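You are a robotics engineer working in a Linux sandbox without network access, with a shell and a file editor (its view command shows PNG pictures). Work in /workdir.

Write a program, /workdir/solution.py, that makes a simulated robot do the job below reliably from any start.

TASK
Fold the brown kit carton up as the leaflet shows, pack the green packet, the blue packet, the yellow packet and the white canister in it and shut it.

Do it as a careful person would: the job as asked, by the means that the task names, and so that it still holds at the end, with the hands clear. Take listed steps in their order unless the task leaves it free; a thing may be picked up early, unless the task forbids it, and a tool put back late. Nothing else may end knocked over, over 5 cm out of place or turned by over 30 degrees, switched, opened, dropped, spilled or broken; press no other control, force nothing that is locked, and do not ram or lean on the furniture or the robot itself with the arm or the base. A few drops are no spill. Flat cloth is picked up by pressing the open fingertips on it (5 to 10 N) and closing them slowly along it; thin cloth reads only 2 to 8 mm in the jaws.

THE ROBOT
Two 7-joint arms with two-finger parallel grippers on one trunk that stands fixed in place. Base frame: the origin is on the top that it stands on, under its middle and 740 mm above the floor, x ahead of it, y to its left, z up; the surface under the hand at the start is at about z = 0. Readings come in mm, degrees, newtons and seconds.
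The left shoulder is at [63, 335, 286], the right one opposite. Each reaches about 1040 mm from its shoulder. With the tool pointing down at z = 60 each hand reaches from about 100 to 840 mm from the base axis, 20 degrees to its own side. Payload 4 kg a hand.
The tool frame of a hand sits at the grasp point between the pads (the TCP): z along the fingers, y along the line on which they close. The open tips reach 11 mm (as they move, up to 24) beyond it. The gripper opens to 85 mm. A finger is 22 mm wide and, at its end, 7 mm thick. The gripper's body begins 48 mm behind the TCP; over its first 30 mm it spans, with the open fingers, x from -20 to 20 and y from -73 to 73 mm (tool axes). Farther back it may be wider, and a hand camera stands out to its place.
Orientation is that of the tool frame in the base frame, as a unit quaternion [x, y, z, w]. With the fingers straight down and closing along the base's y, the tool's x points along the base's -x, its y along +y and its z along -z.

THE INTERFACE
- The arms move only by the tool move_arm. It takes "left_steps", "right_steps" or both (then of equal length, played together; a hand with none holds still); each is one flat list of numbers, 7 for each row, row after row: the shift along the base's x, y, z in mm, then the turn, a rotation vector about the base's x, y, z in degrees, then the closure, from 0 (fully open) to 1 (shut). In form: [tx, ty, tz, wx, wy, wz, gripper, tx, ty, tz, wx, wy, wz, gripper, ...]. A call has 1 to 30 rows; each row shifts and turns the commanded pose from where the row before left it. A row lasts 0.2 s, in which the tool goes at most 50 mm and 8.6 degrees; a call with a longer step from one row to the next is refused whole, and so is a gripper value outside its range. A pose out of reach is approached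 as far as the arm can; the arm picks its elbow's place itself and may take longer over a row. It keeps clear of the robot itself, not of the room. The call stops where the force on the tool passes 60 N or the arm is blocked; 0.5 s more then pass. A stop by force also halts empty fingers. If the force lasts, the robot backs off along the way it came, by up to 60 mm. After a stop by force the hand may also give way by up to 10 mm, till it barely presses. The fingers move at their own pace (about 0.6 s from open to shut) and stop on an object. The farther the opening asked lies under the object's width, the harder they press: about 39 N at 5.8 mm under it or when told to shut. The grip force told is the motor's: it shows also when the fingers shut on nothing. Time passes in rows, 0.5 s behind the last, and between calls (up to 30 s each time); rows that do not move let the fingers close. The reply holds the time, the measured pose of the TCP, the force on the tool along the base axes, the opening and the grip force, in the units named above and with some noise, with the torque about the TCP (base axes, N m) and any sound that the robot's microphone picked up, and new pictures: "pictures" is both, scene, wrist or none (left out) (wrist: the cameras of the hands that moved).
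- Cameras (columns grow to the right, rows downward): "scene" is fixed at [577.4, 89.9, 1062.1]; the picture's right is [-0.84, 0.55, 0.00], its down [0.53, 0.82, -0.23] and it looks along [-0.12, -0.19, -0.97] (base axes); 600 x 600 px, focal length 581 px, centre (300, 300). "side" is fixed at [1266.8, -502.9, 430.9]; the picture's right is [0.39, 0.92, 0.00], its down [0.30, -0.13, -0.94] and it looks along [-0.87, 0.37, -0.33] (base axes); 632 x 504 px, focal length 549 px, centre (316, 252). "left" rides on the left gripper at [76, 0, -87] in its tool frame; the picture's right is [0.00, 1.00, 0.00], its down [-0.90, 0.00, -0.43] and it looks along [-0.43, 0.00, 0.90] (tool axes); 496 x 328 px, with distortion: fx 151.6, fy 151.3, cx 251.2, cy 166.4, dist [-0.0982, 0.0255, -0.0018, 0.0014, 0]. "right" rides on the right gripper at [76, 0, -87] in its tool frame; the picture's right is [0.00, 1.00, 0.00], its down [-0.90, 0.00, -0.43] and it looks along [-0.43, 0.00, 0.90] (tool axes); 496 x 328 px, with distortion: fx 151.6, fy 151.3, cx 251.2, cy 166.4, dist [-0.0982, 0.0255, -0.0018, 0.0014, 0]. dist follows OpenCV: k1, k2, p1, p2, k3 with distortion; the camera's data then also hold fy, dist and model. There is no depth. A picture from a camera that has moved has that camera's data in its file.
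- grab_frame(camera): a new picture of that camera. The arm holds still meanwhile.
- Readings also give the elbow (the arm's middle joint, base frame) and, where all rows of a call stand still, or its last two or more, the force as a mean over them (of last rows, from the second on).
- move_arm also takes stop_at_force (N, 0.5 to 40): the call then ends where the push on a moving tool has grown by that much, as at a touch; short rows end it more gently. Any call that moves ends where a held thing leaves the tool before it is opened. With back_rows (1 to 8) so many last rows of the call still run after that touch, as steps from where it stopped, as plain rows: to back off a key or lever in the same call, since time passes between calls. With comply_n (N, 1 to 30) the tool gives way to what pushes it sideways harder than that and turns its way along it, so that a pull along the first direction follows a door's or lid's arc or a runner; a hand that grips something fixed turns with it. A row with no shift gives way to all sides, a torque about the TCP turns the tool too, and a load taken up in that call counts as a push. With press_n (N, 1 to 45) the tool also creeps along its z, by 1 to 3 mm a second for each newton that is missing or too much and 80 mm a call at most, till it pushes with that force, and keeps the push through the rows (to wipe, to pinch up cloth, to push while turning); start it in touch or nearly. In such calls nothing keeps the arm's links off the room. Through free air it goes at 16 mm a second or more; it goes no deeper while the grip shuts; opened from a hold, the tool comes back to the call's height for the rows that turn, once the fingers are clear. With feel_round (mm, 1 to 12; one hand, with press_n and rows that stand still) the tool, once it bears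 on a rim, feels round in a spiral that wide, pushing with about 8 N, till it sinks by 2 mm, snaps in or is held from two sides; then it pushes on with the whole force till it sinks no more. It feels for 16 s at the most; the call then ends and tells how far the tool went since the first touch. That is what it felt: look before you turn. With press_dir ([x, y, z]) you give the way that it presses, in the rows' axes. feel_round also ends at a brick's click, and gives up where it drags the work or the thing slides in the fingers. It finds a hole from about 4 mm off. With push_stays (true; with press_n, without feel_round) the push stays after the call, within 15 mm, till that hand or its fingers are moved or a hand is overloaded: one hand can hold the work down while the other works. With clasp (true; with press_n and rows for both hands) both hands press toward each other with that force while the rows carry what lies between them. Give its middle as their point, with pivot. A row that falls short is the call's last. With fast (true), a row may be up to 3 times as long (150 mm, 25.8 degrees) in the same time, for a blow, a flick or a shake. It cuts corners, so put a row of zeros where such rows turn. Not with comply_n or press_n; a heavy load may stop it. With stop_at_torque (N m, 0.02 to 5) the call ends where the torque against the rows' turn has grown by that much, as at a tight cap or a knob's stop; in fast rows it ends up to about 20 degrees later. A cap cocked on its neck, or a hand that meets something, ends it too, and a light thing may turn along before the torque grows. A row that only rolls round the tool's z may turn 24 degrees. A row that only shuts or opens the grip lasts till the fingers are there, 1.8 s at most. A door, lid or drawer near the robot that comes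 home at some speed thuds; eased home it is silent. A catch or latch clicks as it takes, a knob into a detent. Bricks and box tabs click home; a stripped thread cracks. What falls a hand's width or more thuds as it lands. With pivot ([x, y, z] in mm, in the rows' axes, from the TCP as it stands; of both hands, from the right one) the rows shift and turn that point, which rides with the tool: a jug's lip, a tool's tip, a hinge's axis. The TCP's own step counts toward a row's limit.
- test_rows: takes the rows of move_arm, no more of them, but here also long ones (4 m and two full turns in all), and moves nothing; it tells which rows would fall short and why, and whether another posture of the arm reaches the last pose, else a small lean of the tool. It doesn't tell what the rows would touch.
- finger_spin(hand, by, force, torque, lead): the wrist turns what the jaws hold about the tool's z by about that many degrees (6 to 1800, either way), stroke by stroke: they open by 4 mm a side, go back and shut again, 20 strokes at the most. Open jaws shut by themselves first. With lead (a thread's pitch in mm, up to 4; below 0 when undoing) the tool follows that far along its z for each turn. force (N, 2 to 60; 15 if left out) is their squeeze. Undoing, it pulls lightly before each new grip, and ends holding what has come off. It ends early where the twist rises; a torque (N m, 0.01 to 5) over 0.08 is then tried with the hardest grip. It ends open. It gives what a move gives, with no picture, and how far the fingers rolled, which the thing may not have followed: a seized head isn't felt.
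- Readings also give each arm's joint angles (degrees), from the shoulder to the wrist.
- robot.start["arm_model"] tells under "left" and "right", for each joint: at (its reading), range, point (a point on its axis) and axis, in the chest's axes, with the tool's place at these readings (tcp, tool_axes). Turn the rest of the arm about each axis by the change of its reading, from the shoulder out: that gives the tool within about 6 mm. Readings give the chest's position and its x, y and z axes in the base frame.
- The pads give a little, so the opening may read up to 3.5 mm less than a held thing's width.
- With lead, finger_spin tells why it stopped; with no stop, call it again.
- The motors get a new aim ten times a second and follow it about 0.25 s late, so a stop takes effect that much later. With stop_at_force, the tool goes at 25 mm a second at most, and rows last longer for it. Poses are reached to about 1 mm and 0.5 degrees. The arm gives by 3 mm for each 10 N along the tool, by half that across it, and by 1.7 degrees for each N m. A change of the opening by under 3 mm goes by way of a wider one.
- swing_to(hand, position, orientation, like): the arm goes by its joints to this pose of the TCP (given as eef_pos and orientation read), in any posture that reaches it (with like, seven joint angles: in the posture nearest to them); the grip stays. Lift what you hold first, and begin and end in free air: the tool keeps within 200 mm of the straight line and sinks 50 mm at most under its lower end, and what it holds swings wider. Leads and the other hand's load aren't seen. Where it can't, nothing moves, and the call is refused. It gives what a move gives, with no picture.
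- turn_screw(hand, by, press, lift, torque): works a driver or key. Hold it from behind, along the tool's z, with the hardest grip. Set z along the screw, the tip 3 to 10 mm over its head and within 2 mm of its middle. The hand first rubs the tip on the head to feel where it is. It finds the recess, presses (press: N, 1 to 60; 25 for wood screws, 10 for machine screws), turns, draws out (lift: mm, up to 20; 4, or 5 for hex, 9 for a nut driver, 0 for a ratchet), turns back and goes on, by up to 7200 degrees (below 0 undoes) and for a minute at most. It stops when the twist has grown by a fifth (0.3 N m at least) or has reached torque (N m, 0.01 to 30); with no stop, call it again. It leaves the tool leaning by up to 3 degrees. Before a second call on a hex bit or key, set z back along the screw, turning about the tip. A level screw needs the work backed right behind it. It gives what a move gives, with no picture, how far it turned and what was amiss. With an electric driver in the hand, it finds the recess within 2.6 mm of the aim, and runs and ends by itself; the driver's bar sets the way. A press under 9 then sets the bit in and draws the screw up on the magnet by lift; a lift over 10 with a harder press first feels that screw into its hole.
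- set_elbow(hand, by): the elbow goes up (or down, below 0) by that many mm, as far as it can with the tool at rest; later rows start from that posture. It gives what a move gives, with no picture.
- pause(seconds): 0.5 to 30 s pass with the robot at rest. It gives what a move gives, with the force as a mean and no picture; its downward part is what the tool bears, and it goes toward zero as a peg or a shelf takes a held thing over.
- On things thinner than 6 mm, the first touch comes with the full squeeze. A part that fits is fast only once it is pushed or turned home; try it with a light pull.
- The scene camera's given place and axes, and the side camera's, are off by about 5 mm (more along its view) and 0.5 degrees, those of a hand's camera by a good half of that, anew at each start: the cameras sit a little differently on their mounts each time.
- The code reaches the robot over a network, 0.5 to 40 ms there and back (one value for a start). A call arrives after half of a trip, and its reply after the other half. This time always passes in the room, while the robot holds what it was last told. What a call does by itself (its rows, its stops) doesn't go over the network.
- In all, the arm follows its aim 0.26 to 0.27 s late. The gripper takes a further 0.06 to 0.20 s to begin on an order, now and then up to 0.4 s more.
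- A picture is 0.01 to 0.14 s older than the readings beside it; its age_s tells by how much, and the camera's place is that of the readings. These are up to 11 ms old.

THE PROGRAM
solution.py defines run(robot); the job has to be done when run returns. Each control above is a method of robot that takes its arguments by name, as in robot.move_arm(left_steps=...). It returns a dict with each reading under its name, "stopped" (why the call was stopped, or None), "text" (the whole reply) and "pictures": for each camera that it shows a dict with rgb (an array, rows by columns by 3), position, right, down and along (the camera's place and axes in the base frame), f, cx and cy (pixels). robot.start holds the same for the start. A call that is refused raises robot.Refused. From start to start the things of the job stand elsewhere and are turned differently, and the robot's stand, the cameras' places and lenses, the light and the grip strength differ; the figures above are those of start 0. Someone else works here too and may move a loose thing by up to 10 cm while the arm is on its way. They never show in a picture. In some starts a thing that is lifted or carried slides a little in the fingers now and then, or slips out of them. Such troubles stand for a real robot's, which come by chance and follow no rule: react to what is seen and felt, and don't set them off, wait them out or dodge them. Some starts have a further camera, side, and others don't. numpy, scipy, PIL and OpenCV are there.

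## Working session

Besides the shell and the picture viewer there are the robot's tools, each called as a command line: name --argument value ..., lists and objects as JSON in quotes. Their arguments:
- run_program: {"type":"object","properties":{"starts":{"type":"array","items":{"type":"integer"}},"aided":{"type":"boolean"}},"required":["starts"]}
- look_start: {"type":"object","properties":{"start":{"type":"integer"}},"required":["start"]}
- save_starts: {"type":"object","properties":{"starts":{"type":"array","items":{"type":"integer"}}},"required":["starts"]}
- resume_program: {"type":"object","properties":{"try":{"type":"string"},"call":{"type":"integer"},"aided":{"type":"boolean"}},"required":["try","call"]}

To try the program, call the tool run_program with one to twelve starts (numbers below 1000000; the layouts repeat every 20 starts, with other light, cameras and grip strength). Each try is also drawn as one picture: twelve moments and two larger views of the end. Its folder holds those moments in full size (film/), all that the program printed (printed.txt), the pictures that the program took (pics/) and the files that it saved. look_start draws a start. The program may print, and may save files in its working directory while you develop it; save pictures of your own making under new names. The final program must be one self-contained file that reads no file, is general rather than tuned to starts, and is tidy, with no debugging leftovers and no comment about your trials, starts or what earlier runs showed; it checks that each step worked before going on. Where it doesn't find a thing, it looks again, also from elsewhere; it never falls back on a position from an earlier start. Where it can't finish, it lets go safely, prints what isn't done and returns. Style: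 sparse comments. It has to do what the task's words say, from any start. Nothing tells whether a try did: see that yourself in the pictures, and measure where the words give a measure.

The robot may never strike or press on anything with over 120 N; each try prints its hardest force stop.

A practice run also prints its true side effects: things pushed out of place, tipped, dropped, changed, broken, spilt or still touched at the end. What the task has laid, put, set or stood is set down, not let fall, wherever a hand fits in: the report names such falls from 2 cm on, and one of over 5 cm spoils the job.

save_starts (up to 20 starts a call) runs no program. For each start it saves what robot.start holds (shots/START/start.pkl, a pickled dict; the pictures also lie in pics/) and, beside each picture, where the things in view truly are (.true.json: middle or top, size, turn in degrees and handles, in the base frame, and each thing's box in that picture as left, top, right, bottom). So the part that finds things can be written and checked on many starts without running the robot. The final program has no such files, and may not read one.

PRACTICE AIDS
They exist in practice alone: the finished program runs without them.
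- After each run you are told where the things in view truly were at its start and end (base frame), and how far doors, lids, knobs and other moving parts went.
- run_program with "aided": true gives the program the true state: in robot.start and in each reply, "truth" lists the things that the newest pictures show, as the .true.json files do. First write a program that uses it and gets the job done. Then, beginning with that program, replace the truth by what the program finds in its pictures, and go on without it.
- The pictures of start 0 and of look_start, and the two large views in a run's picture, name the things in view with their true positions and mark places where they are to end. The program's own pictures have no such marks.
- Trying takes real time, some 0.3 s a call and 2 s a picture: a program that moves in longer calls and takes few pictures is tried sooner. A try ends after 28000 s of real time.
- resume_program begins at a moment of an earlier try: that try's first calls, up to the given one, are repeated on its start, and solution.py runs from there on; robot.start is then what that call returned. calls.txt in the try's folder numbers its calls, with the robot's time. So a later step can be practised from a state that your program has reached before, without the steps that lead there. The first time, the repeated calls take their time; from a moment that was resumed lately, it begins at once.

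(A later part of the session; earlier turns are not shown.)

```bash
cd /workdir && sed -n 1,520p solution.py
```

```text
"""Fold the kit carton up, pack the three packets and the canister in it and shut it.

Lengths are in mm and angles in degrees. The carton's frame lies in the middle of its base,
with x toward the front wall and z up.
"""
import itertools
import re
from collections import namedtuple

import cv2
import numpy as np
from scipy.optimize import least_squares
from scipy.spatial.transform import Rotation

X, Y, Z = np.eye(3)
HANDS = ("left", "right")
SIGNS = (1, -1)


class Setback(Exception):
    """A step did not work, and may be tried again."""


class GiveUp(Exception):
    """The job cannot be finished."""


# ---------------------------------------------------------------- geometry

def vec(*values):
    return np.array(values, float)


def sin(deg):
    return np.sin(np.radians(deg))


def cos(deg):
    return np.cos(np.radians(deg))


def atan(y, x):
    return np.degrees(np.arctan2(y, x))


def wrap(deg):
    return (deg + 180) % 360 - 180


def norm(v):
    return np.linalg.norm(v, axis=-1)


def turn(axis, deg):
    """Rotation about a unit axis; deg may be an array."""
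    k = np.cross(np.eye(3), axis)
    deg = np.asarray(deg, float)[..., None, None]
    return np.eye(3) + sin(deg) * k + (1 - cos(deg)) * (k @ k)


def pose(rotation, point):
    T = np.eye(4)
    T[:3, :3], T[:3, 3] = rotation, point
    return T


def shift(offset):
    return pose(np.eye(3), offset)


def about(point, axis, deg):
    rotation = turn(axis, deg)
    return pose(rotation, point - rotation @ point)


def between(a, b, share):
    spin = Rotation.from_matrix(b[:3, :3] @ a[:3, :3].T).as_rotvec()
    return pose(Rotation.from_rotvec(share * spin).as_matrix() @ a[:3, :3], a[:3, 3] + share * (b[:3, 3] - a[:3, 3]))


def on_table(x, y, yaw):
    return pose(turn(Z, yaw), (x, y, 0))


def apply(T, points):
    return np.asarray(points, float) @ T[:3, :3].T + T[:3, 3]


def at_height(points, z):
    return np.column_stack([np.asarray(points, float)[:, :2], np.full(len(points), z)])


def rectangle(x0, x1, y0, y1):
    return vec((x0, y0), (x1, y0), (x1, y1), (x0, y1))


def hull(points):
    return cv2.convexHull(np.asarray(points, np.float32)[:, :2].copy())[:, 0].astype(float)


def outside(polygon, points):
    """Distance of points from a convex, anticlockwise polygon; negative inside."""
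    along = np.roll(polygon, -1, 0) - polygon
    d = np.asarray(points, float)[..., None, :2] - polygon
    t = np.clip((d * along).sum(-1) / (along * along).sum(-1), 0, 1)
    within = (along[:, 0] * d[..., 1] - along[:, 1] * d[..., 0] >= 0).all(-1)
    return np.where(within, -1, 1) * norm(d - t[..., None] * along).min(-1)


# ---------------------------------------------------------------- the carton and the things

CARD, CREASE_Z, WALL = 3.1, 1.6, 49.2
Panel = namedtuple("Panel", "parent crease out outline")


def cut_blank():
    def across(*half):
        return list(half) + [(x, -y) for x, y in half[::-1]]

    panels = {
        "base": (None, (0, 0), X, across((71.5, 91.5), (-71.5, 91.5))),
        "front": ("base", (71.5, 0), X, across((120.7, 93), (71.5, 93))),
        "top": ("front", (120.7, 0), X, across((127.5, 90), (120.7, 90))),
        "inner": ("top", (127.5, 0), X, across((175, 38), (178, 39), (178, 67), (175, 68), (175, 87), (127.5, 90))),
        "back": ("base", (-71.5, 0), -X, across((-71.5, 93), (-120.6, 93))),
        "lid": ("back", (-120.6, 0), -X, across((-120.6, 87), (-254, 87))),
        "flap": ("lid", (-254, 0), -X, across((-254, 82), (-294.5, 70))),
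    }
    wing = (-126.5, 87), (-130, 97), (-138, 106), (-150, 115.5), (-171.5, 127), (-231, 127.5), (-245.5, 87)
    for s in SIGNS:
        panels["side", s] = ("base", (0, s * 91.5), s * Y, rectangle(-68.3, 68.3, s * 91.5, s * 140.7))
        panels["wing", s] = ("lid", (-203, s * 87), s * Y, [(x, s * y) for x, y in wing])
        for end, tip in ((1, 126), (-1, 123.7)):
            ear = (68.3, 95.5), (tip, 95.5), (tip, 128.5), (tip - 18, 138), (68.3, 138)
            panels["ear", end, s] = (("side", s), (end * 68.3, s * 117), end * X, [(end * x, s * y) for x, y in ear])
    return {name: Panel(parent, vec(*crease, CREASE_Z), out, vec(*outline))
            for name, (parent, crease, out, outline) in panels.items()}


PANELS = cut_blank()


class Carton:
    """Where the carton lies and how far each crease is bent."""

    def __init__(self, place, bends=()):
        self.place = vec(*place)
        self.bends = {**dict.fromkeys(PANELS, 0.0), **dict(bends)}
        self.frame = on_table(*place)

    def moved(self, place):
        return Carton(place, self.bends)

    def bent(self, bends):
        return Carton(self.place, {**self.bends, **bends})

    def panel_frames(self):
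        frames = {None: self.frame}
        for name, p in PANELS.items():
            frames[name] = frames[p.parent] @ about(p.crease, (p.out[1], -p.out[0], 0), self.bends[name])
        return frames

    def slabs(self):
        """For each panel, the corners of its lower and its upper face."""
        frames = self.panel_frames()
        return {name: np.stack([apply(frames[name], at_height(p.outline, z)) for z in (0.1, CARD)])
                for name, p in PANELS.items()}

    def corners(self):
        return np.vstack([slab[1] for slab in self.slabs().values()])


THING_HEIGHT = 18
Thing = namedtuple("Thing", "length width slot")
THINGS = {
    "green packet": Thing(54, 38, (-30, 29)),
    "blue packet": Thing(54, 38, (-30, -29)),
    "yellow packet": Thing(45, 30, (29, 29)),
    "white canister": Thing(30, 30, (27, -29)),
}

# The leaflet is a slanted board on a stand; it faces its frame's -y.
STAND = rectangle(-210, 210, -96, 96)


def leaflet_distance(leaflet, points):
    x, y, z = np.moveaxis(apply(np.linalg.inv(leaflet), points), -1, 0)
    faces = np.stack([np.abs(x) - 210, -0.883 * (y + 96) + 0.470 * z, y - 96, z - 265], -1)
    return np.where(faces.max(-1) > 0, norm(np.maximum(faces, 0)), faces.max(-1))


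# ---------------------------------------------------------------- the arms

UPPER_ARM, FOREARM, HAND = 421.0, 314.4, 311.0
TIP = 24.0
SWIVELS = vec(0, 25, -25, 50, -50)
HAND_BALLS = vec(
    (0, 0, 10, 14), (0, 25, -30, 18), (0, -25, -30, 18), (0, 45, -60, 25), (0, -45, -60, 25), (0, 0, -90, 42),
    (0, 0, -140, 46), (0, 0, -195, 48), (0, 0, -250, 52), (78, 0, -90, 24), (58, 28, -152, 22), (58, -28, -152, 22),
    (-48, 0, -115, 26))
FOREARM_AT, UPPER_ARM_AT = np.linspace(0, 1, 7)[:, None], np.linspace(0.14, 0.82, 6)[:, None]
RADII = np.r_[HAND_BALLS[:, 3], [62] * len(FOREARM_AT), [64] * len(UPPER_ARM_AT)]
JOINT_LOW, JOINT_HIGH = vec(-175, -126, -175, 8, -175, -117, -175), vec(175, 126, 175, 145, 175, 117, 175)
MAST = vec((0, 0, 20, 50), (55, 0, 90, 38), (-60, 0, 90, 38), (-150, 0, 850, 75),
           *[(14 - 0.21 * z, 0, z, 45) for z in range(110, 800, 75)])


def upright(camera_side):
    """Tool axes with the fingers straight down."""
    return np.column_stack([camera_side, np.cross(-Z, camera_side), -Z])


class Arm:
    """A shoulder-elbow-wrist arm. Its angles q are the joint readings with like signs on both sides."""

    def __init__(self, start, hand):
        self.side = 1 if hand == "left" else -1
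        self.signs = vec(-self.side, 1, self.side, 1, self.side, 1, self.side)
        joints = vec(*start["arm_model"][hand]["point"]) + start["chest position"]
        self.shoulder = vec(*joints[0, :2], joints[1, 2])
        self.column = vec(*[(*self.shoulder[:2], z, 55) for z in np.linspace(30, self.shoulder[2], 5)])

    def solve(self, T, swivel):
        """Angles for poses T with the third joint at swivel; NaN where they are out of reach."""
        R = T[..., :3, :3]
        d = T[..., :3, 3] - HAND * R[..., 2] - self.shoulder
        with np.errstate(invalid="ignore"):
            q4 = np.degrees(np.arccos((norm(d) ** 2 - UPPER_ARM ** 2 - FOREARM ** 2) / (2 * UPPER_ARM * FOREARM)))
            aside = FOREARM * sin(q4) * sin(swivel)
            ahead = np.sqrt(norm(d[..., :2]) ** 2 - aside ** 2)
        q1 = wrap(atan(d[..., 1], d[..., 0]) - atan(aside, ahead))
        q2 = atan(ahead, d[..., 2]) - atan(FOREARM * sin(q4) * cos(swivel), UPPER_ARM + FOREARM * cos(q4))
        W = np.swapaxes(turn(Z, q1) @ turn(Y, q2) @ turn(Z, swivel) @ turn(Y, q4), -1, -2) @ R
        wrist = (atan(W[..., 1, 2], W[..., 0, 2]), atan(norm(W[..., :2, 2]), W[..., 2, 2]),
                 atan(-W[..., 2, 1], W[..., 2, 0]))
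        return np.stack(np.broadcast_arrays(q1, q2, swivel, q4, *wrist), -1)

    def links(self, q):
        """Elbow, wrist, tool point and tool axes."""
        q = np.moveaxis(q, -1, 0)
        upper = turn(Z, q[0]) @ turn(Y, q[1])
        fore = upper @ turn(Z, q[2]) @ turn(Y, q[3])
        axes = fore @ turn(Z, q[4]) @ turn(Y, q[5]) @ turn(Z, q[6] + 180)
        elbow = self.shoulder + UPPER_ARM * upper[..., 2]
        wrist = elbow + FOREARM * fore[..., 2]
        return elbow, wrist, wrist + HAND * axes[..., 2], axes

    def balls(self, q):
        return self.balls_on(*self.links(q))

    def balls_on(self, elbow, wrist, point, axes):
        """Centres of the balls that stand for hand, forearm and upper arm."""
        elbow, wrist, point = elbow[..., None, :], wrist[..., None, :], point[..., None, :]
        return np.concatenate([point + HAND_BALLS[:, :3] @ np.swapaxes(axes, -1, -2),
                               wrist + FOREARM_AT * (elbow - wrist),
                               elbow + UPPER_ARM_AT * (self.shoulder - elbow)], -2)

    def tool_pose(self, q):
        _, _, point, axes = self.links(q)
        return pose(axes, point)

    def poised(self, bearing, radius, z, roll=0):
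        """Angles with the tool pointing down, at a bearing from the shoulder."""
        out = turn(Z, bearing) @ X
        q = self.solve(pose(upright(out), self.shoulder * (1, 1, 0) + radius * out + z * Z), 0)
        return np.r_[q[:6], roll]


def joint_margin(q):
    return (np.minimum(q - JOINT_LOW, JOINT_HIGH - q) * (1, 1, 1, 1.5, 1, 1, 1)).min(-1)


def ball_gaps(a, radii_a, b, radii_b):
    """The gap from each ball of a to the nearest ball of b."""
    squares = (a * a).sum(-1)[..., :, None] + (b * b).sum(-1)[..., None, :] - 2 * a @ np.swapaxes(b, -1, -2)
    return (np.sqrt(np.maximum(squares, 0)) - radii_b).min(-1) - radii_a


Way = namedtuple("Way", "score hand index q")


class Planner:
    """Rates paths by their room: degrees from the joint limits or mm from obstacles, whichever is less."""

    ENOUGH = 28

    def __init__(self, start):
        self.arms = {hand: Arm(start, hand) for hand in HANDS}
        self.fixed = np.vstack([MAST] + [arm.column for arm in self.arms.values()])
        self.feet = vec((0, 0), *[arm.shoulder[:2] for arm in self.arms.values()])
        self.leaflet, self.floor = None, 0
        self.chance = np.random.default_rng(0)

    def room(self, balls, obstacles=None):
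        """How far each ball of an arm stays from everything else."""
        room = ball_gaps(balls, RADII, self.fixed[:, :3], self.fixed[:, 3])
        room[..., -3:] = np.inf
        if obstacles is not None:
            room = np.minimum(room, ball_gaps(balls, RADII, obstacles[:, :3], obstacles[:, 3]))
        if self.leaflet is not None:
            room = np.minimum(room, leaflet_distance(self.leaflet, balls) - RADII - 10)
        return room

    def rate(self, hand, paths, obstacles=None):
        """Score, angles and balls of each path (an array of poses) in its best posture."""
        arm = self.arms[hand]
        q = arm.solve(paths[:, None], SWIVELS[:, None])
        balls = arm.balls(q)
        room = np.min([joint_margin(q), 1.3 * q[..., 5], self.room(balls, obstacles).min(-1)], 0)
        room = np.nan_to_num(room, nan=-99).min(-1)
        room[(np.abs(np.diff(q, axis=2)) > 150).any((2, 3))] = -99
        score = np.minimum(room, self.ENOUGH) - 0.05 * np.abs(SWIVELS) + 0.02 * arm.side * -SWIVELS
        best = np.arange(len(paths)), score.argmax(1)
        return score[best], q[best], balls[best]

    def one_hand(self, paths, obstacles, cost=0):
        ways = []
        for hand in HANDS:
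            score, q, _ = self.rate(hand, paths, obstacles[hand])
            score = score - cost - 0.02 * np.nan_to_num(np.abs(q[:, :, [0, 6]]).max(1).sum(-1))
            ways.append(Way(score.max(), hand, score.argmax(), q[score.argmax()]))
        return max(ways, key=lambda way: way.score)

    def two_hands(self, holds, works, together, costs):
        """The best pair of a holding and a working path; together lists the keys that are held at one time."""
        pairs = []
        for holder, worker in (HANDS, HANDS[::-1]):
            (hold_score, hold_q, a), (work_score, work_q, b) = self.rate(holder, holds), self.rate(worker, works)
            score = np.minimum.outer(hold_score, work_score)
            i, j = np.nonzero(score >= 0)
            if len(i):
                gap = ball_gaps(a[:, together[0]][i], RADII, b[:, together[1]][j], RADII).min((1, 2))
                score[i, j] = np.minimum(score[i, j], 1.5 * gap + 12)
            i, j = np.unravel_index((score - costs[holder]).argmax(), score.shape)
            pairs.append((Way(score[i, j] - costs[holder][i, j], holder, i, hold_q[i]),
                          Way(score[i, j], worker, j, work_q[j])))
        return max(pairs, key=lambda pair: pair[0].score)

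    def route(self, hand, start, goal, obstacles):
        """Postures through which the arm swings clear of everything from start to goal."""
        arm = self.arms[hand]

        def room(q):
            balls = arm.balls(q)
            return np.minimum(self.room(balls, obstacles), balls[..., 2] - RADII - self.floor)

        def legs(a, b):
            """The cost of straight swings, and how deep they cut into things. Near its ends a route may be tight."""
            q = np.linspace(*np.broadcast_arrays(a, b), 32)
            had = room(q)
            wanted = np.min([room(end) + 0.5 * np.abs(q - end).max(-1)[..., None] for end in (start, goal)], 0)
            lack = np.maximum(0, np.minimum(wanted, 40) - had - 2).max((0, -1))
            return lack + 0.005 * np.abs(q[-1] - q[0]).max(-1) + 0.5, (np.minimum(wanted, 10) - had).max((0, -1))

        routes = [(*legs(start, goal), [])]
        if routes[0][0] > 2:
            stops = self.stops_between(arm, start, goal)
            stops = stops[room(stops).min(-1) > 25]
            (out, out_cut), (home, home_cut) = legs(start, stops), legs(stops, goal)
            routes += zip(out + home, np.maximum(out_cut, home_cut), stops[:, None])
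            if min(route[0] for route in routes) > 4 and len(stops):
                i, j = vec(*itertools.product(out.argsort()[:10], home.argsort()[:10])).astype(int).T
                cost, cut = legs(stops[i], stops[j])
                cut = np.max([out_cut[i], cut, home_cut[j]], 0)
                routes += zip(out[i] + cost + home[j], cut, zip(stops[i], stops[j]))
        _, cut, stops = min(routes, key=lambda route: route[0])
        if cut > 18:
            raise Setback("the arm has no free way")
        return [start, *stops, goal]

    def stops_between(self, arm, start, goal):
        """Postures to try on the way: over both ends, drawn in toward the shoulder, and some at random."""
        stops = []
        for q in (start, goal):
            for offset in itertools.product((0, -90, 90), (0, -90, 90), (110, 230)):
                stop = arm.solve(shift(offset) @ arm.tool_pose(q), q[2])
                stops.append(stop if q[5] > 0 else np.r_[stop[:4], wrap(stop[4] + 180), -stop[5], wrap(stop[6] + 180)])
            stops += [arm.poised(q[0] + aside, 330, z, q[6]) for aside in (0, 30, -30) for z in (300, 450)]
        scatter = self.chance.normal(0, 1, (80, 7)) * (25, 25, 25, 25, 25, 30, 25)
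        stops = np.vstack([stops, np.linspace(start, goal, len(scatter)) + scatter])
        return stops[np.nan_to_num(joint_margin(stops)) > 5]


# ---------------------------------------------------------------- seeing

CARD_WARMTH = 0.13
CAMERA_DOUBT = {"scene": (6, 0.5), "side": (6, 0.5), "left": (2.5, 0.3), "right": (2.5, 0.3)}


def grow(mask, pixels):
    return cv2.dilate(mask.astype(np.uint8), np.ones((2 * pixels + 1,) * 2, np.uint8)) > 0


def fill(image, points, value):
    if np.isfinite(points).all():
        cv2.fillConvexPoly(image, np.round(16 * hull(points)).astype(np.int32), value, shift=4)


def sample(image, uv):
    flat = np.nan_to_num(uv, nan=-9).reshape(-1, 2)
    grid = np.resize(flat, (-(-len(flat) // 1024), 1024, 2)).astype(np.float32)
    values = cv2.remap(image, grid, None, cv2.INTER_LINEAR, borderValue=float("nan"))
    return values.ravel()[:len(flat)].reshape(uv.shape[:-1])


class Camera:
    """The lens of a camera, its colour cast and the error of its mount."""

    def __init__(self, name, picture):
        self.name = name
        self.focal = vec(picture["f"], picture.get("fy", picture["f"]))
        self.centre = vec(picture["cx"], picture["cy"]) - 0.5
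        self.dist = vec(*picture.get("dist", [0] * 5))
        self.error = np.zeros(6)
        rgb = picture["rgb"].reshape(-1, 3) + 1.0
        chroma = rgb / rgb.mean(1, keepdims=True)
        lit = (rgb.mean(1) > 50) & (rgb.max(1) < 245)
        self.cast = np.median(chroma[lit], 0)
        for _ in range(3):
            self.cast = np.median(chroma[lit & (np.abs(chroma - self.cast).max(1) < 0.05)], 0)
        rows, columns = picture["rgb"].shape[:2]
        self.coarse = self.rays(np.stack(np.meshgrid(np.arange(1.5, columns, 4), np.arange(1.5, rows, 4)), -1))

    def distort(self, xy):
        k1, k2, p1, p2, k3 = self.dist
        x, y = xy[..., 0], xy[..., 1]
        r2 = x * x + y * y
        scale = np.where(r2 < 9, 1 + r2 * (k1 + r2 * (k2 + r2 * k3)), np.nan)
        return np.stack([x * scale + 2 * p1 * x * y + p2 * (r2 + 2 * x * x),
                         y * scale + 2 * p2 * x * y + p1 * (r2 + 2 * y * y)], -1)

    def rays(self, uv):
        seen = (uv - self.centre) / self.focal
        xy = seen.copy()
        for _ in range(25):
            xy += 0.5 * np.nan_to_num(seen - self.distort(xy))
        rays = np.concatenate([xy, np.ones_like(xy[..., :1])], -1)
        return rays / norm(rays)[..., None]


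class View:
    """One picture, sorted by colour, with the parts that the robot hides marked blind."""

    def __init__(self, camera, picture, balls):
        self.camera = camera
        self.given = pose(np.column_stack([picture[k] for k in ("right", "down", "along")]), picture["position"])
        rgb = picture["rgb"].astype(np.float32) / camera.cast.astype(np.float32)
        self.bright = rgb.mean(2)
        red, green, blue = np.moveaxis(rgb / (3 * self.bright[..., None] + 6), -1, 0)
        self.warmth = red - blue
        self.neutral = np.maximum(np.abs(self.warmth), np.abs(green - 1 / 3)) < 0.05
        greenish = green - np.maximum(red, blue) > 0.035
        self.colours = {
            "green packet": greenish,
            "blue packet": (blue - red > 0.09) & (self.bright > 0.25 * np.median(self.bright)),
            "yellow packet": (self.warmth > 0.08) & (green - blue > 0.6 * self.warmth + 0.016) & ~grow(greenish, 2),
        }
        self.dark = (self.bright < 0.6 * np.median(self.bright)) & (self.warmth < 0.05)
        self.hidden = self.covered_by(balls)
        self.card = None

    def pose(self, error=None):
        error = self.camera.error if error is None else error
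        return self.given @ pose(Rotation.from_rotvec(np.radians(error[3:])).as_matrix(), error[:3])

    def project(self, points, error=None):
        T = self.pose(error)
        local = (points - T[:3, 3]) @ T[:3, :3]
        depth = np.where(local[..., 2:] > 5, local[..., 2:], np.nan)
        return self.camera.distort(local[..., :2] / depth) * self.camera.focal + self.camera.centre

    def point_at(self, uv, z):
        T = self.pose()
        ray = T[:3, :3] @ self.camera.rays(uv)
        return T[:3, 3] + ray * (z - T[2, 3]) / min(ray[2], -1e-3)

    def full_size(self, coarse):
        return cv2.resize(coarse.astype(np.uint8), self.bright.shape[::-1], interpolation=cv2.INTER_NEAREST) > 0

    def covered_by(self, balls):
        centres = apply(np.linalg.inv(self.given), balls[:, :3])
        along = self.camera.coarse @ centres.T
        return self.full_size(((along > 0) & (norm(centres) ** 2 - along ** 2 < balls[:, 3] ** 2)).any(-1))

    def covered_by_leaflet(self, leaflet, margin):
        T = np.linalg.inv(leaflet) @ self.pose()
        rays = self.camera.coarse @ T[:3, :3].T
        normals = vec(X, -X, Y, Z, -Z, (0, -0.883, 0.470))
        gaps = vec(210, 210, 96, 265, -margin, 85) + margin - normals @ T[:3, 3]
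        speed = rays @ normals.T + 1e-9
        enter, leave = np.where(speed < 0, gaps / speed, 0).max(-1), np.where(speed > 0, gaps / speed, 1e9).min(-1)
        return self.full_size(enter < leave)

    def sort_out(self, leaflet):
        """Make the card image: 1 on card, 0 off it and NaN where the picture cannot tell."""
        coloured = cv2.morphologyEx(sum(self.colours.values()).astype(np.uint8), cv2.MORPH_OPEN, np.ones((2, 2)))
        blind = self.hidden | grow(self.dark, 1) | grow(coloured, 3)
        if leaflet is not None:
            # The leaflet's drawings look like card, but a thing may lie right at its foot.
            blind |= self.covered_by_leaflet(leaflet, 20)
            self.hidden = self.hidden | self.covered_by_leaflet(leaflet, -15)
        self.card = np.where(blind, np.nan, np.clip(self.warmth / CARD_WARMTH, -0.2, 1.2)).astype(np.float32)

    def draw(self, slabs):
        """Number each pixel by the panel seen there, from 1."""
        image = np.zeros(self.bright.shape, np.uint8)
        eye = self.given[:3, 3]
        order = sorted(enumerate(slabs.values(), 1),
                       key=lambda s: (s[1][..., 2].max() > 8, -norm(s[1].mean((0, 1)) - eye)))
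        for number, slab in order:
            rim = slab + np.linspace(0, 1, 4, endpoint=False)[:, None, None, None] * (np.roll(slab, -1, 1) - slab)
            uv = self.project(rim.reshape(-1, 3))
            uv = uv[np.isfinite(uv).all(1)]
            if len(uv) > 2:
                fill(image, uv, number)
        return image


def match_on_table(views, image_of, points, weights, cell):
    """The table pose at which weighted sample points best match an image of evidence (-1 to 1)."""
```

```bash
cd /workdir && sed -n 520,1000p solution.py
```

```text
    """The table pose at which weighted sample points best match an image of evidence (-1 to 1)."""
    xs, ys = np.arange(-700, 1300, cell), np.arange(-1400, 1400, cell)
    grid = np.stack(np.meshgrid(xs, ys, indexing="ij"), -1)
    images = [image_of(view) for view in views]
    maps = {}
    for z in set(points[:, 2]):
        spots = np.concatenate([grid, np.full(grid.shape[:2] + (1,), z)], -1)
        seen = np.stack([sample(image, view.project(spots)) for view, image in zip(views, images)])
        maps[z] = np.nansum(seen, 0) / (np.isfinite(seen).sum(0) + 0.5)
    rim = int(norm(points[:, :2]).max() / cell) + 1
    best = -np.inf, None
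    for yaw in np.arange(0, 360, cell / 2):
        total, cells = 0, np.round(points @ turn(Z, yaw).T / cell).astype(int)[:, :2] + rim
        for (i, j), z, weight in zip(cells, points[:, 2], weights):
            total = total + weight * maps[z][i:len(xs) - 2 * rim + i, j:len(ys) - 2 * rim + j]
        i, j = np.unravel_index(total.argmax(), total.shape)
        if total[i, j] > best[0]:
            best = total[i, j], vec(xs[i + rim], ys[j + rim], yaw)
    return best[0] / np.abs(weights).sum(), best[1]


def find_carton(views, carton):
    """Search the whole table for a carton that is folded as far as this one."""
    slabs = carton.moved((0, 0, 0)).slabs().values()
    grid = np.stack(np.meshgrid(np.arange(-325, 215, 20), np.arange(-170, 171, 20)), -1).reshape(-1, 2)
    away = np.stack([outside(hull(slab.reshape(-1, 3)), grid) for slab in slabs])
    heights = vec(*[10 * round(slab[..., 2].mean() / 10) + CARD for slab in slabs])
    points = np.column_stack([grid, np.where(away < 1, heights[:, None], CARD).max(0)])
    near = away.min(0) < 35
    score, place = match_on_table(views, lambda view: 2 * np.clip(view.card, 0, 1) - 1,
                                  points[near], np.where(away.min(0)[near] < 1, 1.0, -1.0), 10)
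    return carton.moved(place) if score > 0.35 else None


def find_leaflet(views, carton):
    """The best match for the leaflet's cream board, as its score and its frame."""
    def paper(view):
        warm = np.clip((cv2.blur(view.warmth, (5, 5)) - 0.012) / 0.02, -1, 1)
        return np.where(view.hidden | view.dark | grow(view.draw(carton.slabs()), 4), np.nan, warm).astype(np.float32)

    across, up = np.meshgrid(np.linspace(-255, 255, 18), np.linspace(-0.08, 1.08, 8))
    across, up = across.ravel(), up.ravel()
    points = np.column_stack([across, -96 + 141 * up - 10 * (up < 0), np.maximum(0, 265 * up)])
    on_board = (np.abs(across) < 210) & (up > 0) & (up < 1)
    score, place = match_on_table(views, paper, points, np.where(on_board, 1.0, -1.05), 12)
    return score, on_table(*place)


def outline_samples():
    names, ends = [], []
    for name, panel in PANELS.items():
        for a, b in zip(panel.outline, np.roll(panel.outline, -1, 0)):
            length = norm(b - a)
            for t in np.arange(5, length - 3, 7):
                names.append(name)
                ends.append((a + (b - a) * t / length, a + (b - a) * (t + 2) / length))
    return vec(*[list(PANELS).index(name) for name in names]).astype(int), vec(*ends)


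EDGE_PANEL, EDGE_ENDS = outline_samples()


def panel_points(carton, panel, points):
    frames = carton.panel_frames()
    T = np.stack([frames[name] for name in PANELS])[panel]
    return (T[:, :3, :3] @ points[..., None])[..., 0] + T[:, :3, 3]


def measure_edges(view, carton, reach):
    """Find the carton's silhouette within reach pixels of where the model has it."""
    shape = (view.draw(carton.slabs()) > 0).astype(np.float32)
    faces = np.stack([at_height(EDGE_ENDS[:, 0], z) for z in (0.1, CARD)])
    uv = np.stack([view.project(panel_points(carton, EDGE_PANEL, face)) for face in faces])
    ahead = view.project(panel_points(carton, EDGE_PANEL, at_height(EDGE_ENDS[:, 1], CARD))) - uv[1]
    normal = ahead[:, ::-1] * (1, -1) / norm(ahead)[:, None]
    normal *= np.where(sample(shape, uv[1] + 3 * normal) > sample(shape, uv[1] - 3 * normal), -1, 1)[:, None]
    outer = (((uv[1] - uv[0]) * normal).sum(1) > 0).astype(int), np.arange(len(normal))
    points, uv = faces[outer], uv[outer]
    model = sample(shape, uv[:, None] + vec(-4, -1.5, 1.7, 3, 5)[:, None] * normal[:, None])
    keep = (model[:, :2].min(1) > 0.6) & (model[:, 2:].max(1) < 0.3)
    steps = np.arange(-reach - 4, reach + 4.1, 0.5)
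    windows = np.lib.stride_tricks.sliding_window_view(
        sample(view.card, uv[:, None] + steps[:, None] * normal[:, None]), 17, axis=1)
    drop = np.nan_to_num(windows[..., :8].mean(-1) - windows[..., 9:].mean(-1))
    at = (drop - 0.01 * np.abs(steps[8:-8])).argmax(1)
    window = windows[np.arange(len(at)), at]
    inner, beyond = window[:, :3].mean(1), window[:, -3:].mean(1)
    keep &= np.isfinite(window).all(1)
    in_sight = keep.sum()
    keep &= (inner > 0.65) & (beyond < 0.3)
    cover = (window[keep] - beyond[keep, None]) / (inner - beyond)[keep, None]
    offset = steps[at[keep]] + 0.5 * cover.sum(1) - 0.25
    return EDGE_PANEL[keep], points[keep], normal[keep], (uv[keep] * normal[keep]).sum(1) + offset, in_sight


def fit_carton(views, carton, loose=(), calibrate=False, reaches=(8, 4, 2)):
    """Fit the carton's place, the loose bends and, if asked, the camera mounts to the silhouettes.

    Each picture may also shift a little. Gives the model and the share of the outline in sight that agrees with it.
    """
    cameras = list({view.camera for view in views}) if calibrate else []
    parts = np.cumsum((3, len(loose), 2 * len(views)))
    start = np.concatenate([carton.place, [carton.bends[name] for name in loose],
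                            np.zeros(2 * len(views) + 6 * len(cameras))])
    doubt = np.concatenate([(10, 10, 4), [5] * len(loose), [0.1 if calibrate else 0.35] * (2 * len(views)),
                            *[np.repeat(CAMERA_DOUBT[c.name], 3) for c in cameras]])
    x = np.concatenate([start[:parts[-1]], *[c.error for c in cameras]])

    def unpack(x):
        place, bends, shifts, errors = np.split(x, parts)
        for camera, error in zip(cameras, errors.reshape(-1, 6)):
            camera.error = error
        return carton.moved(place).bent(dict(zip(loose, bends))), shifts.reshape(-1, 2)

    def misses(x):
        model, shifts = unpack(x)
        return np.nan_to_num(np.concatenate([
            ((view.project(panel_points(model, panel, points)) + by) * normal).sum(1) - seen
            for view, by, (panel, points, normal, seen, _) in zip(views, shifts, edges)]))

    def residuals(x, scale):
        miss = misses(x)
        return np.r_[np.sign(miss) * scale * np.sqrt(np.log1p((miss / scale) ** 2)), 0.5 * (x - start) / doubt]

    for reach in reaches:
        edges = [measure_edges(view, unpack(x)[0], reach) for view in views]
        x = least_squares(residuals, x, bounds=(start - 5 * doubt, start + 5 * doubt), x_scale=doubt, max_nfev=12,
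                          args=(0.25 * reach,)).x
    return unpack(x)[0], (np.abs(misses(x)) < 1.2).sum() / max(20, sum(e[-1] for e in edges))


def misfit(views, carton, regions):
    """How badly a model explains the pictures' colour and shading within the given regions."""
    slabs, total = carton.slabs(), 0.0
    for view, region in zip(views, regions):
        panel = view.draw(slabs)[region]
        shade = np.log(view.bright[region] + 5)
        mean = np.bincount(panel, shade) / np.maximum(np.bincount(panel), 1)
        total += np.abs(np.clip(view.card[region], 0, 1) - (panel > 0)).sum()
        total += 3 * np.minimum(np.abs(shade - mean[panel]), 0.25).sum()
    return total


def choose(views, models):
    """The index of the model that the pictures bear out best."""
    regions = []
    for view in views:
        drawn = np.stack([view.draw(model.slabs()) for model in models])
        regions.append(grow((drawn != drawn[0]).any(0), 4) & np.isfinite(view.card))
    return int(np.argmin([misfit(views, model, regions) for model in models]))


def thing_outline(name):
    thing = THINGS[name]
    if thing.length == thing.width:
        return np.column_stack([cos(np.arange(0, 360, 30)), sin(np.arange(0, 360, 30))]) * thing.width / 2
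    return rectangle(-thing.length, thing.length, -thing.width, thing.width) / 2


def blobs(mask):
    mask = cv2.morphologyEx(mask.astype(np.uint8), cv2.MORPH_CLOSE, np.ones((3, 3)))
    contours = cv2.findContours(mask, cv2.RETR_EXTERNAL, cv2.CHAIN_APPROX_SIMPLE)[0]
    pixel = rectangle(-0.3, 0.3, -0.3, 0.3)
    return [hull((c + pixel).reshape(-1, 2)) for c in contours if cv2.contourArea(cv2.convexHull(c)) > 25]


def share(mask, polygon):
    inside = np.zeros(mask.shape, np.uint8)
    fill(inside, polygon, 1)
    return mask[inside > 0].mean()


def middle(polygon):
    m = cv2.moments(polygon.astype(np.float32))
    return vec(m["m10"], m["m01"]) / m["m00"]


def overlap(a, b):
    a, b = a.astype(np.float32), b.astype(np.float32)
    both = cv2.intersectConvexConvex(a, b)[0]
    return both / (cv2.contourArea(a) + cv2.contourArea(b) - both)


def sightings(view, name, white, blind):
    """Blobs that have the thing's colour and silhouette, as (weight, x, y, yaw)."""
    outline = thing_outline(name)
    shapes = [np.vstack([at_height(outline, 0), at_height(outline, THING_HEIGHT)])]
    if name in view.colours:
        colour, yaws = view.colours[name], np.arange(0, 180, 4)
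        candidates = [blob for blob in blobs(colour) + blobs(colour | white)
                      if share(colour, blob) > 0.2 and share(white, blob) > 0.06]
    else:
        packets = np.zeros(white.shape, np.uint8)
        for blob in itertools.chain(*map(blobs, view.colours.values())):
            fill(packets, blob, 1)
        candidates, yaws = blobs(white & view.neutral & ~grow(packets, 1)), [0]
        shapes.append(at_height(outline, THING_HEIGHT))
    found = []
    for blob in candidates:
        centre, tried = middle(blob), []
        if np.isnan(sample(blind, blob)).any() or norm(view.point_at(centre, 0)) > 1100:
            continue
        for shape, yaw in itertools.product(shapes, yaws):
            spot = view.point_at(centre, shape[:, 2].mean())
            uv = view.project(apply(on_table(*spot[:2], yaw), shape))
            if np.isfinite(uv).all():
                drawn = hull(uv)
                off = middle(drawn) - centre
                tried.append((overlap(drawn - off, blob), yaw, *(centre - off), spot[2]))
        if tried and max(tried)[0] > 0.72:
            fit, yaw, u, v, z = max(tried)
            spot, eye = view.point_at(vec(u, v), z), view.given[:3, 3]
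            steep, size = eye[2] / norm(eye - spot), np.sqrt(cv2.contourArea(blob.astype(np.float32)))
            found.append(((fit - 0.68) * steep ** 2 * size, *spot[:2], yaw))
    return found


def find_things(views, carton, names):
    """The place (x, y, yaw) of each of these things that the views show."""
    raised = {name: slab for name, slab in carton.slabs().items() if slab[..., 2].max() > 60}
    seen = {name: [] for name in names}
    for view in views:
        blind = view.hidden | (view.draw(raised) > 0)
        blind[[0, 1, -2, -1]] = blind[:, [0, 1, -2, -1]] = True
        ground = cv2.medianBlur(np.clip(view.bright, 0, 255).astype(np.uint8), 61)
        white = (view.bright > 1.2 * np.maximum(ground, np.median(view.bright))) & (view.warmth < 0.09)
        for name in names:
            seen[name] += sightings(view, name, white, np.where(blind, np.nan, 0).astype(np.float32))
    places = {}
    for name in names:
        found = vec(*seen[name])
        if len(found):
            agree = norm(found[:, None, 1:3] - found[:, 1:3]) < 20
            weight, x, y, yaw = found[agree[(agree @ found[:, 0]).argmax()]].T
            weight = weight ** 2 / (weight ** 2).sum()
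            places[name] = vec(weight @ x, weight @ y, atan(weight @ sin(2 * yaw), weight @ cos(2 * yaw)) / 2)
    return places


# ---------------------------------------------------------------- how the hands meet the carton

Aim = namedtuple("Aim", "T gap")
HOVER = 110


def finger_reach(gap):
    return np.sqrt(57.5 ** 2 - (0.502 * gap - 5.7) ** 2) - 33


def aim(point, axes, gap=0.0, ahead=0.0):
    """The tool pose that puts the middle of the fingertips, or a spot ahead of it, at a point."""
    return Aim(pose(axes, point - axes @ vec(ahead, 0, finger_reach(gap))), gap)


def lean(toward, deg):
    return turn(np.cross(Z, toward), deg)


def poses(aims):
    return np.stack([a.T for a in aims])


class Press:
    """Shut fingertips that hold the card down, leaning away from the other hand."""

    def __init__(self, spot, toward, tilt, flip):
        self.spot, self.flip = spot, flip
        self.axes = lean(toward, tilt) @ upright(flip * toward)
        self.keys = [self.at(HOVER), self.at(0)]

    def at(self, z):
        return aim(vec(*self.spot, z), self.axes, ahead=11 * self.flip)


def presses(spot, away):
    return [Press(spot, turn(Z, skew) @ away, tilt, flip)
            for skew, tilt in ((0, 22), (35, 22), (-35, 22), (0, 10)) for flip in SIGNS]


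class Edge:
    """Shut fingertips that work a panel with their narrow face, placed from its crease."""

    def __init__(self, name, length, flip, tilt=20, aside=0):
        self.name, self.length, self.flip, self.tilt = name, length, flip, tilt
        self.out = PANELS[name].out
        self.crease = PANELS[name].crease * (1, 1, 0) + aside * Y

    def at(self, out, z, tilt=0):
        axes = lean(self.out, tilt) @ upright(self.flip * self.out)
        return aim(self.crease + out * self.out + z * Z, axes, ahead=-11 * self.flip)

    def ramp(self, bite, radius):
        """Get under the edge of a loosened panel and lift it to 60 degrees, sliding in to the radius."""
        r = self.length
        path = [self.at(r + 10, 12), self.at(r + 10, 3), self.at(r + 6, -0.5), self.at(r, -0.5)]
        path += [self.at(r - bite, -0.5)] * 2
        for a in np.arange(0, 61, 3 if r > 80 else 5)[1:]:
            tilt = min(self.tilt, 0.8 * np.degrees(np.arcsin(min(1, r * sin(a) / 22))))
            d = np.interp(a, (25, 60), (r - bite, radius))
            path.append(self.at(d * cos(a), d * sin(a) - 0.5, tilt))
        return path

    def behind(self, radius, angle, tilt, height=CREASE_Z):
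        """Against the outer face of a panel that stands at this angle on a crease at this height."""
        return self.at(radius * cos(angle) + 1.5 * sin(angle), height + radius * sin(angle) - 1.5 * cos(angle), tilt)


class Fold(Edge):
    """Bends one short panel past the angle that it is to keep."""

    def __init__(self, name, length, flip, peak, tilt=20):
        super().__init__(name, length, flip, tilt)
        radius = length - (14 if length > 45 else 10)
        self.push = [self.behind(radius, a, tilt * np.clip((160 - a) / 60, 0, 1)) for a in np.linspace(70, peak, 9)]
        self.path = self.ramp(6, radius) + self.push
        self.leave = [self.at(-5, 35), self.at(10, 60, tilt / 2), self.at(15, HOVER, tilt)]
        self.keys = [self.at(length + 10, HOVER), self.path[3], self.push[0], self.push[-1], self.leave[-1]]


class Roll(Edge):
    """Raises the front wall with all that hangs on it, and pushes the inner wall over."""

    def __init__(self, flip):
        super().__init__("front", 103.5, flip, 25)
        self.path = self.ramp(8, 85) + [self.at(85 * cos(a), CREASE_Z + 85 * sin(a), 25) for a in range(65, 96, 5)]
        self.push = [self.at(-3 - 35 * sin(b) + 1.5 * cos(b), 50.8 + 35 * cos(b) + 1.5 * sin(b),
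                             25 * min(1, (130 - b) / 60)) for b in range(15, 76, 15)]
        self.leave = [self.at(-30, 70, 25), self.at(0, 100, 25), self.at(45, HOVER + 10, 25)]
        self.keys = [self.at(113, HOVER), self.path[3], self.path[18], self.path[-1], self.push[-1], self.leave[-1]]


class Lid(Edge):
    """Shut fingertips behind the lid, so near to its crease that the back wall goes up before the lid bends."""

    def __init__(self, aside):
        super().__init__("back", 223, 1, 25, aside)
        path = self.path(30, 0)
        self.keys = [self.at(245, 190, 45), path[1], path[2], path[-8], path[-1],
                     self.at(0, 35, 7), self.at(20, HOVER, 7)]

    def path(self, back, rest):
        """From these bends of back wall and lid until the wings are in. A lid that keeps a bend is pushed lower."""
        radius = np.interp(rest, (5, 30), (62, 36))
        bends = [(angle, rest + 0.2 * max(0, angle - back)) for angle in np.linspace(max(12, back - 15), 90, 16)]
        bends += [(90, bend) for bend in np.linspace(min(bends[-1][1], 60), 67, 8)[1:]]
        path = []
        for wall, lid in bends:
            tilt = np.interp(wall + lid, (45, 90), (45, 25))
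            T, _ = self.behind(radius, wall + lid, tilt, CREASE_Z + WALL * sin(wall))
            path.append(Aim(shift(WALL * cos(wall) * self.out) @ T, 0))
        return [self.at(245, 100, 45), Aim(shift(20 * self.out) @ path[0].T @ shift(-70 * Z), 0), *path]


class EarJaws:
    """Open jaws: one finger swings an ear inward, and both then squeeze it against its side wall."""

    def __init__(self, end, side, flip):
        axes, gap = upright(flip * X), 48

        def swing(a, z=13.5):
            along, inward = vec(end * cos(a), -side * sin(a), 0), vec(-end * sin(a), -side * cos(a), 0)
            corner = vec(end * 68.3, side * 92.5, z) + (44 if a > 0 else 38) * along - 1.5 * inward
            return aim(corner + vec(end * 11, side * (gap / 2 + 7 * np.clip((100 - a) / 20, 0, 1)), 0), axes, gap)

        def pinch(width, z=12):
            return aim(vec(end * 41, side * (93 - width / 2), z), axes, width)

        self.path = [swing(-40, 80)] + [swing(-40)] * 2 + [swing(a) for a in np.linspace(-20, 130, 16)]
        self.path += [pinch(38)] * 2 + [pinch(23)] * 3
        self.leave = [pinch(38)] * 3 + [pinch(38, HOVER)]
        self.keys = [swing(-40, HOVER), swing(-40), swing(90), pinch(23), self.leave[-1]]


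class WallJaws:
    """Jaws astride the front wall, closing along the carton's x."""

    def __init__(self, flip, y=0, aside=0):
        self.y, self.axes = y, lean(Y, aside) @ upright(flip * Y)
        self.sink = 11 * abs(sin(aside))
        self.keys = [self.at(68, HOVER, 40), self.at(68, 28, 40)]

    def at(self, x, z, gap, tilt=0):
        return aim(vec(x, self.y, z + self.sink), lean(X, tilt) @ self.axes, gap)


class Lock(WallJaws):
    """One finger swings the inner wall in while the other stands the front wall up; then both pinch them together."""

    def __init__(self, flip):
        super().__init__(flip)
        self.over = [self.inner(*key) for key in (
            (150, 68, 66, 20), (108, 70, 66, 25), (85, 74, 66, 30), (62, 74, 66, 35), (47, 70, 62, 35),
            (40, 66, 53, 35), (35, 60, 46, 30))]
        self.down = [self.inner(*key) for key in (
            (33, 52, 44.5, 22), (33, 44, 43, 17), (34.5, 35, 40.5, 12), (38, 25.5, 37, 8), (43, 17, 31.5, 4),
            (48, 12.5, 26, 0), (51, 11, 22, -2))]
        # Rocking the jaws lifts the tabs over the base, and then draws them down into their slots.
        self.rock = [self.at(x, z, 0, tilt) for x, z, tilt in (
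            (65, 11.5, -2), (66, 12.5, 2), (67.5, 13.5, 6), (68.5, 14, 10),
            (68.5, 14, 5), (68.5, 13.5, 0), (68, 13, -2))]
        self.keys = [self.inner(150, HOVER + 20, 66, 20), *self.over[::3], self.down[2], self.down[-1], self.rock[3]]

    def inner(self, x, z, gap, tilt):
        return self.at(x + gap / 2 * cos(tilt), z - gap / 2 * sin(tilt), gap, tilt)


class Seat(Press):
    """Holds the base down, and then presses on the front wall's top beside the jaws that pinch it."""

    def __init__(self, side, skew, flip, top_flip):
        super().__init__((-36, 0), turn(Z, -side * skew) @ -X, 22, flip)
        self.top = WallJaws(top_flip, side * 72, side * 35)
        self.top.axes = lean(-X, 15) @ self.top.axes
        self.over = [self.at(75), self.top.at(-30, 85, 0), self.top.at(65, 70, 0)]
        self.keys += [Aim(between(self.over[0].T, self.over[1].T, 0.5), 0), *self.over[1:], self.top.at(65, 48, 0)]


class Tuck(WallJaws):
    """Holds a corner of the front wall, then steers the flap in with one finger and the lid with the other."""

    LID_CREASE, LID, GAP = vec(-75.5, 50.5), 133.4, 70

    def __init__(self, side, flip, aside):
        super().__init__(flip, side * 45, side * aside)
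        self.corner = WallJaws(flip, side * 80, side * 28)
        self.over = [self.corner.at(69, 66, 0), self.corner.at(100, 66, 0), self.corner.at(100, 130, 0),
                     *[self.at(41, 125, self.GAP)] * 3, self.at(41, 105, self.GAP), self.at(40, 92, self.GAP)]
        self.home = [self.at(x, z, self.GAP) for x, z in ((29, 56), (40, 55), (40, 51), (40, 47.5))]
        self.keys = [self.corner.at(69, HOVER + 20, 0), self.corner.at(69, 50, 0),
                     self.over[3], self.over[-1], self.astride(18, 101, 33), self.home[-1]]

    def astride(self, slope, bend, reach):
        """One fingertip on the lid at this slope, the other this far along the flap at this bend."""
        def unit(deg):
            return vec(cos(deg), sin(deg))

        tip = self.LID_CREASE + self.LID * unit(slope) + reach * unit(slope - bend) + 1.5 * unit(slope - bend + 90)
        below = (self.LID_CREASE - tip) @ unit(slope + 90)
        tilt = np.degrees(np.arcsin(below / self.GAP)) - slope
        return self.at(*(tip - self.GAP / 2 * unit(-tilt)), self.GAP, tilt)

    def steer(self, bend):
        keys = (24, 72, 29), (23, 86, 32), (21.5, bend - 4, 33), (21, bend, 33), (17, bend, 31), (13, bend - 2, 24)
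        return [self.astride(*key) for key in keys] + [self.at(25.5, 59.5, self.GAP, 4)]


class WingJaws:
    """Jaws that pinch an upright wing and so turn lid and back wall about the back wall's crease."""

    PEAK, REST = 70, 35

    def __init__(self, side, tilt):
        self.side, self.axes = side, lean(-X, tilt) @ upright(X)
        self.keys = [self.at(0, 55, HOVER), self.at(0, 55), self.at(self.REST, 0), self.at(self.PEAK, 0),
                     self.at(self.REST, 55, 55)]

    def at(self, angle, gap, lift=0):
        T, _ = aim(vec(-198, self.side * (88.5 + 11.5 * gap / 55), 15 + lift), self.axes, gap)
        return Aim(about(PANELS["back"].crease, Y, angle) @ T, gap)


class Step:
    """The ways in which one hand may hold the carton while the other works on it."""

    def __init__(self, holds, works, together=None):
        self.holds, self.works = holds, works
        self.keys = [np.stack([poses(way.keys) for way in ways]) for ways in (holds, works)]
        self.together = np.transpose(together or [(1, key) for key in range(len(works[0].keys))])
        order = np.add.outer(np.linspace(0, 3, len(holds)), np.linspace(0, 3, len(works)))
        self.costs = {hand: order for hand in HANDS}

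    def plan(self, planner, carton, failed=()):
        """Ways that are like one that has failed are rated lower."""
        costs = {hand: cost.copy() for hand, cost in self.costs.items()}
        for holder, i, j in failed:
            costs[holder][i] += 3
            costs[holder][:, j] += 3
        return planner.two_hands(*[carton.frame @ keys for keys in self.keys], self.together, costs)


class Packing:
```

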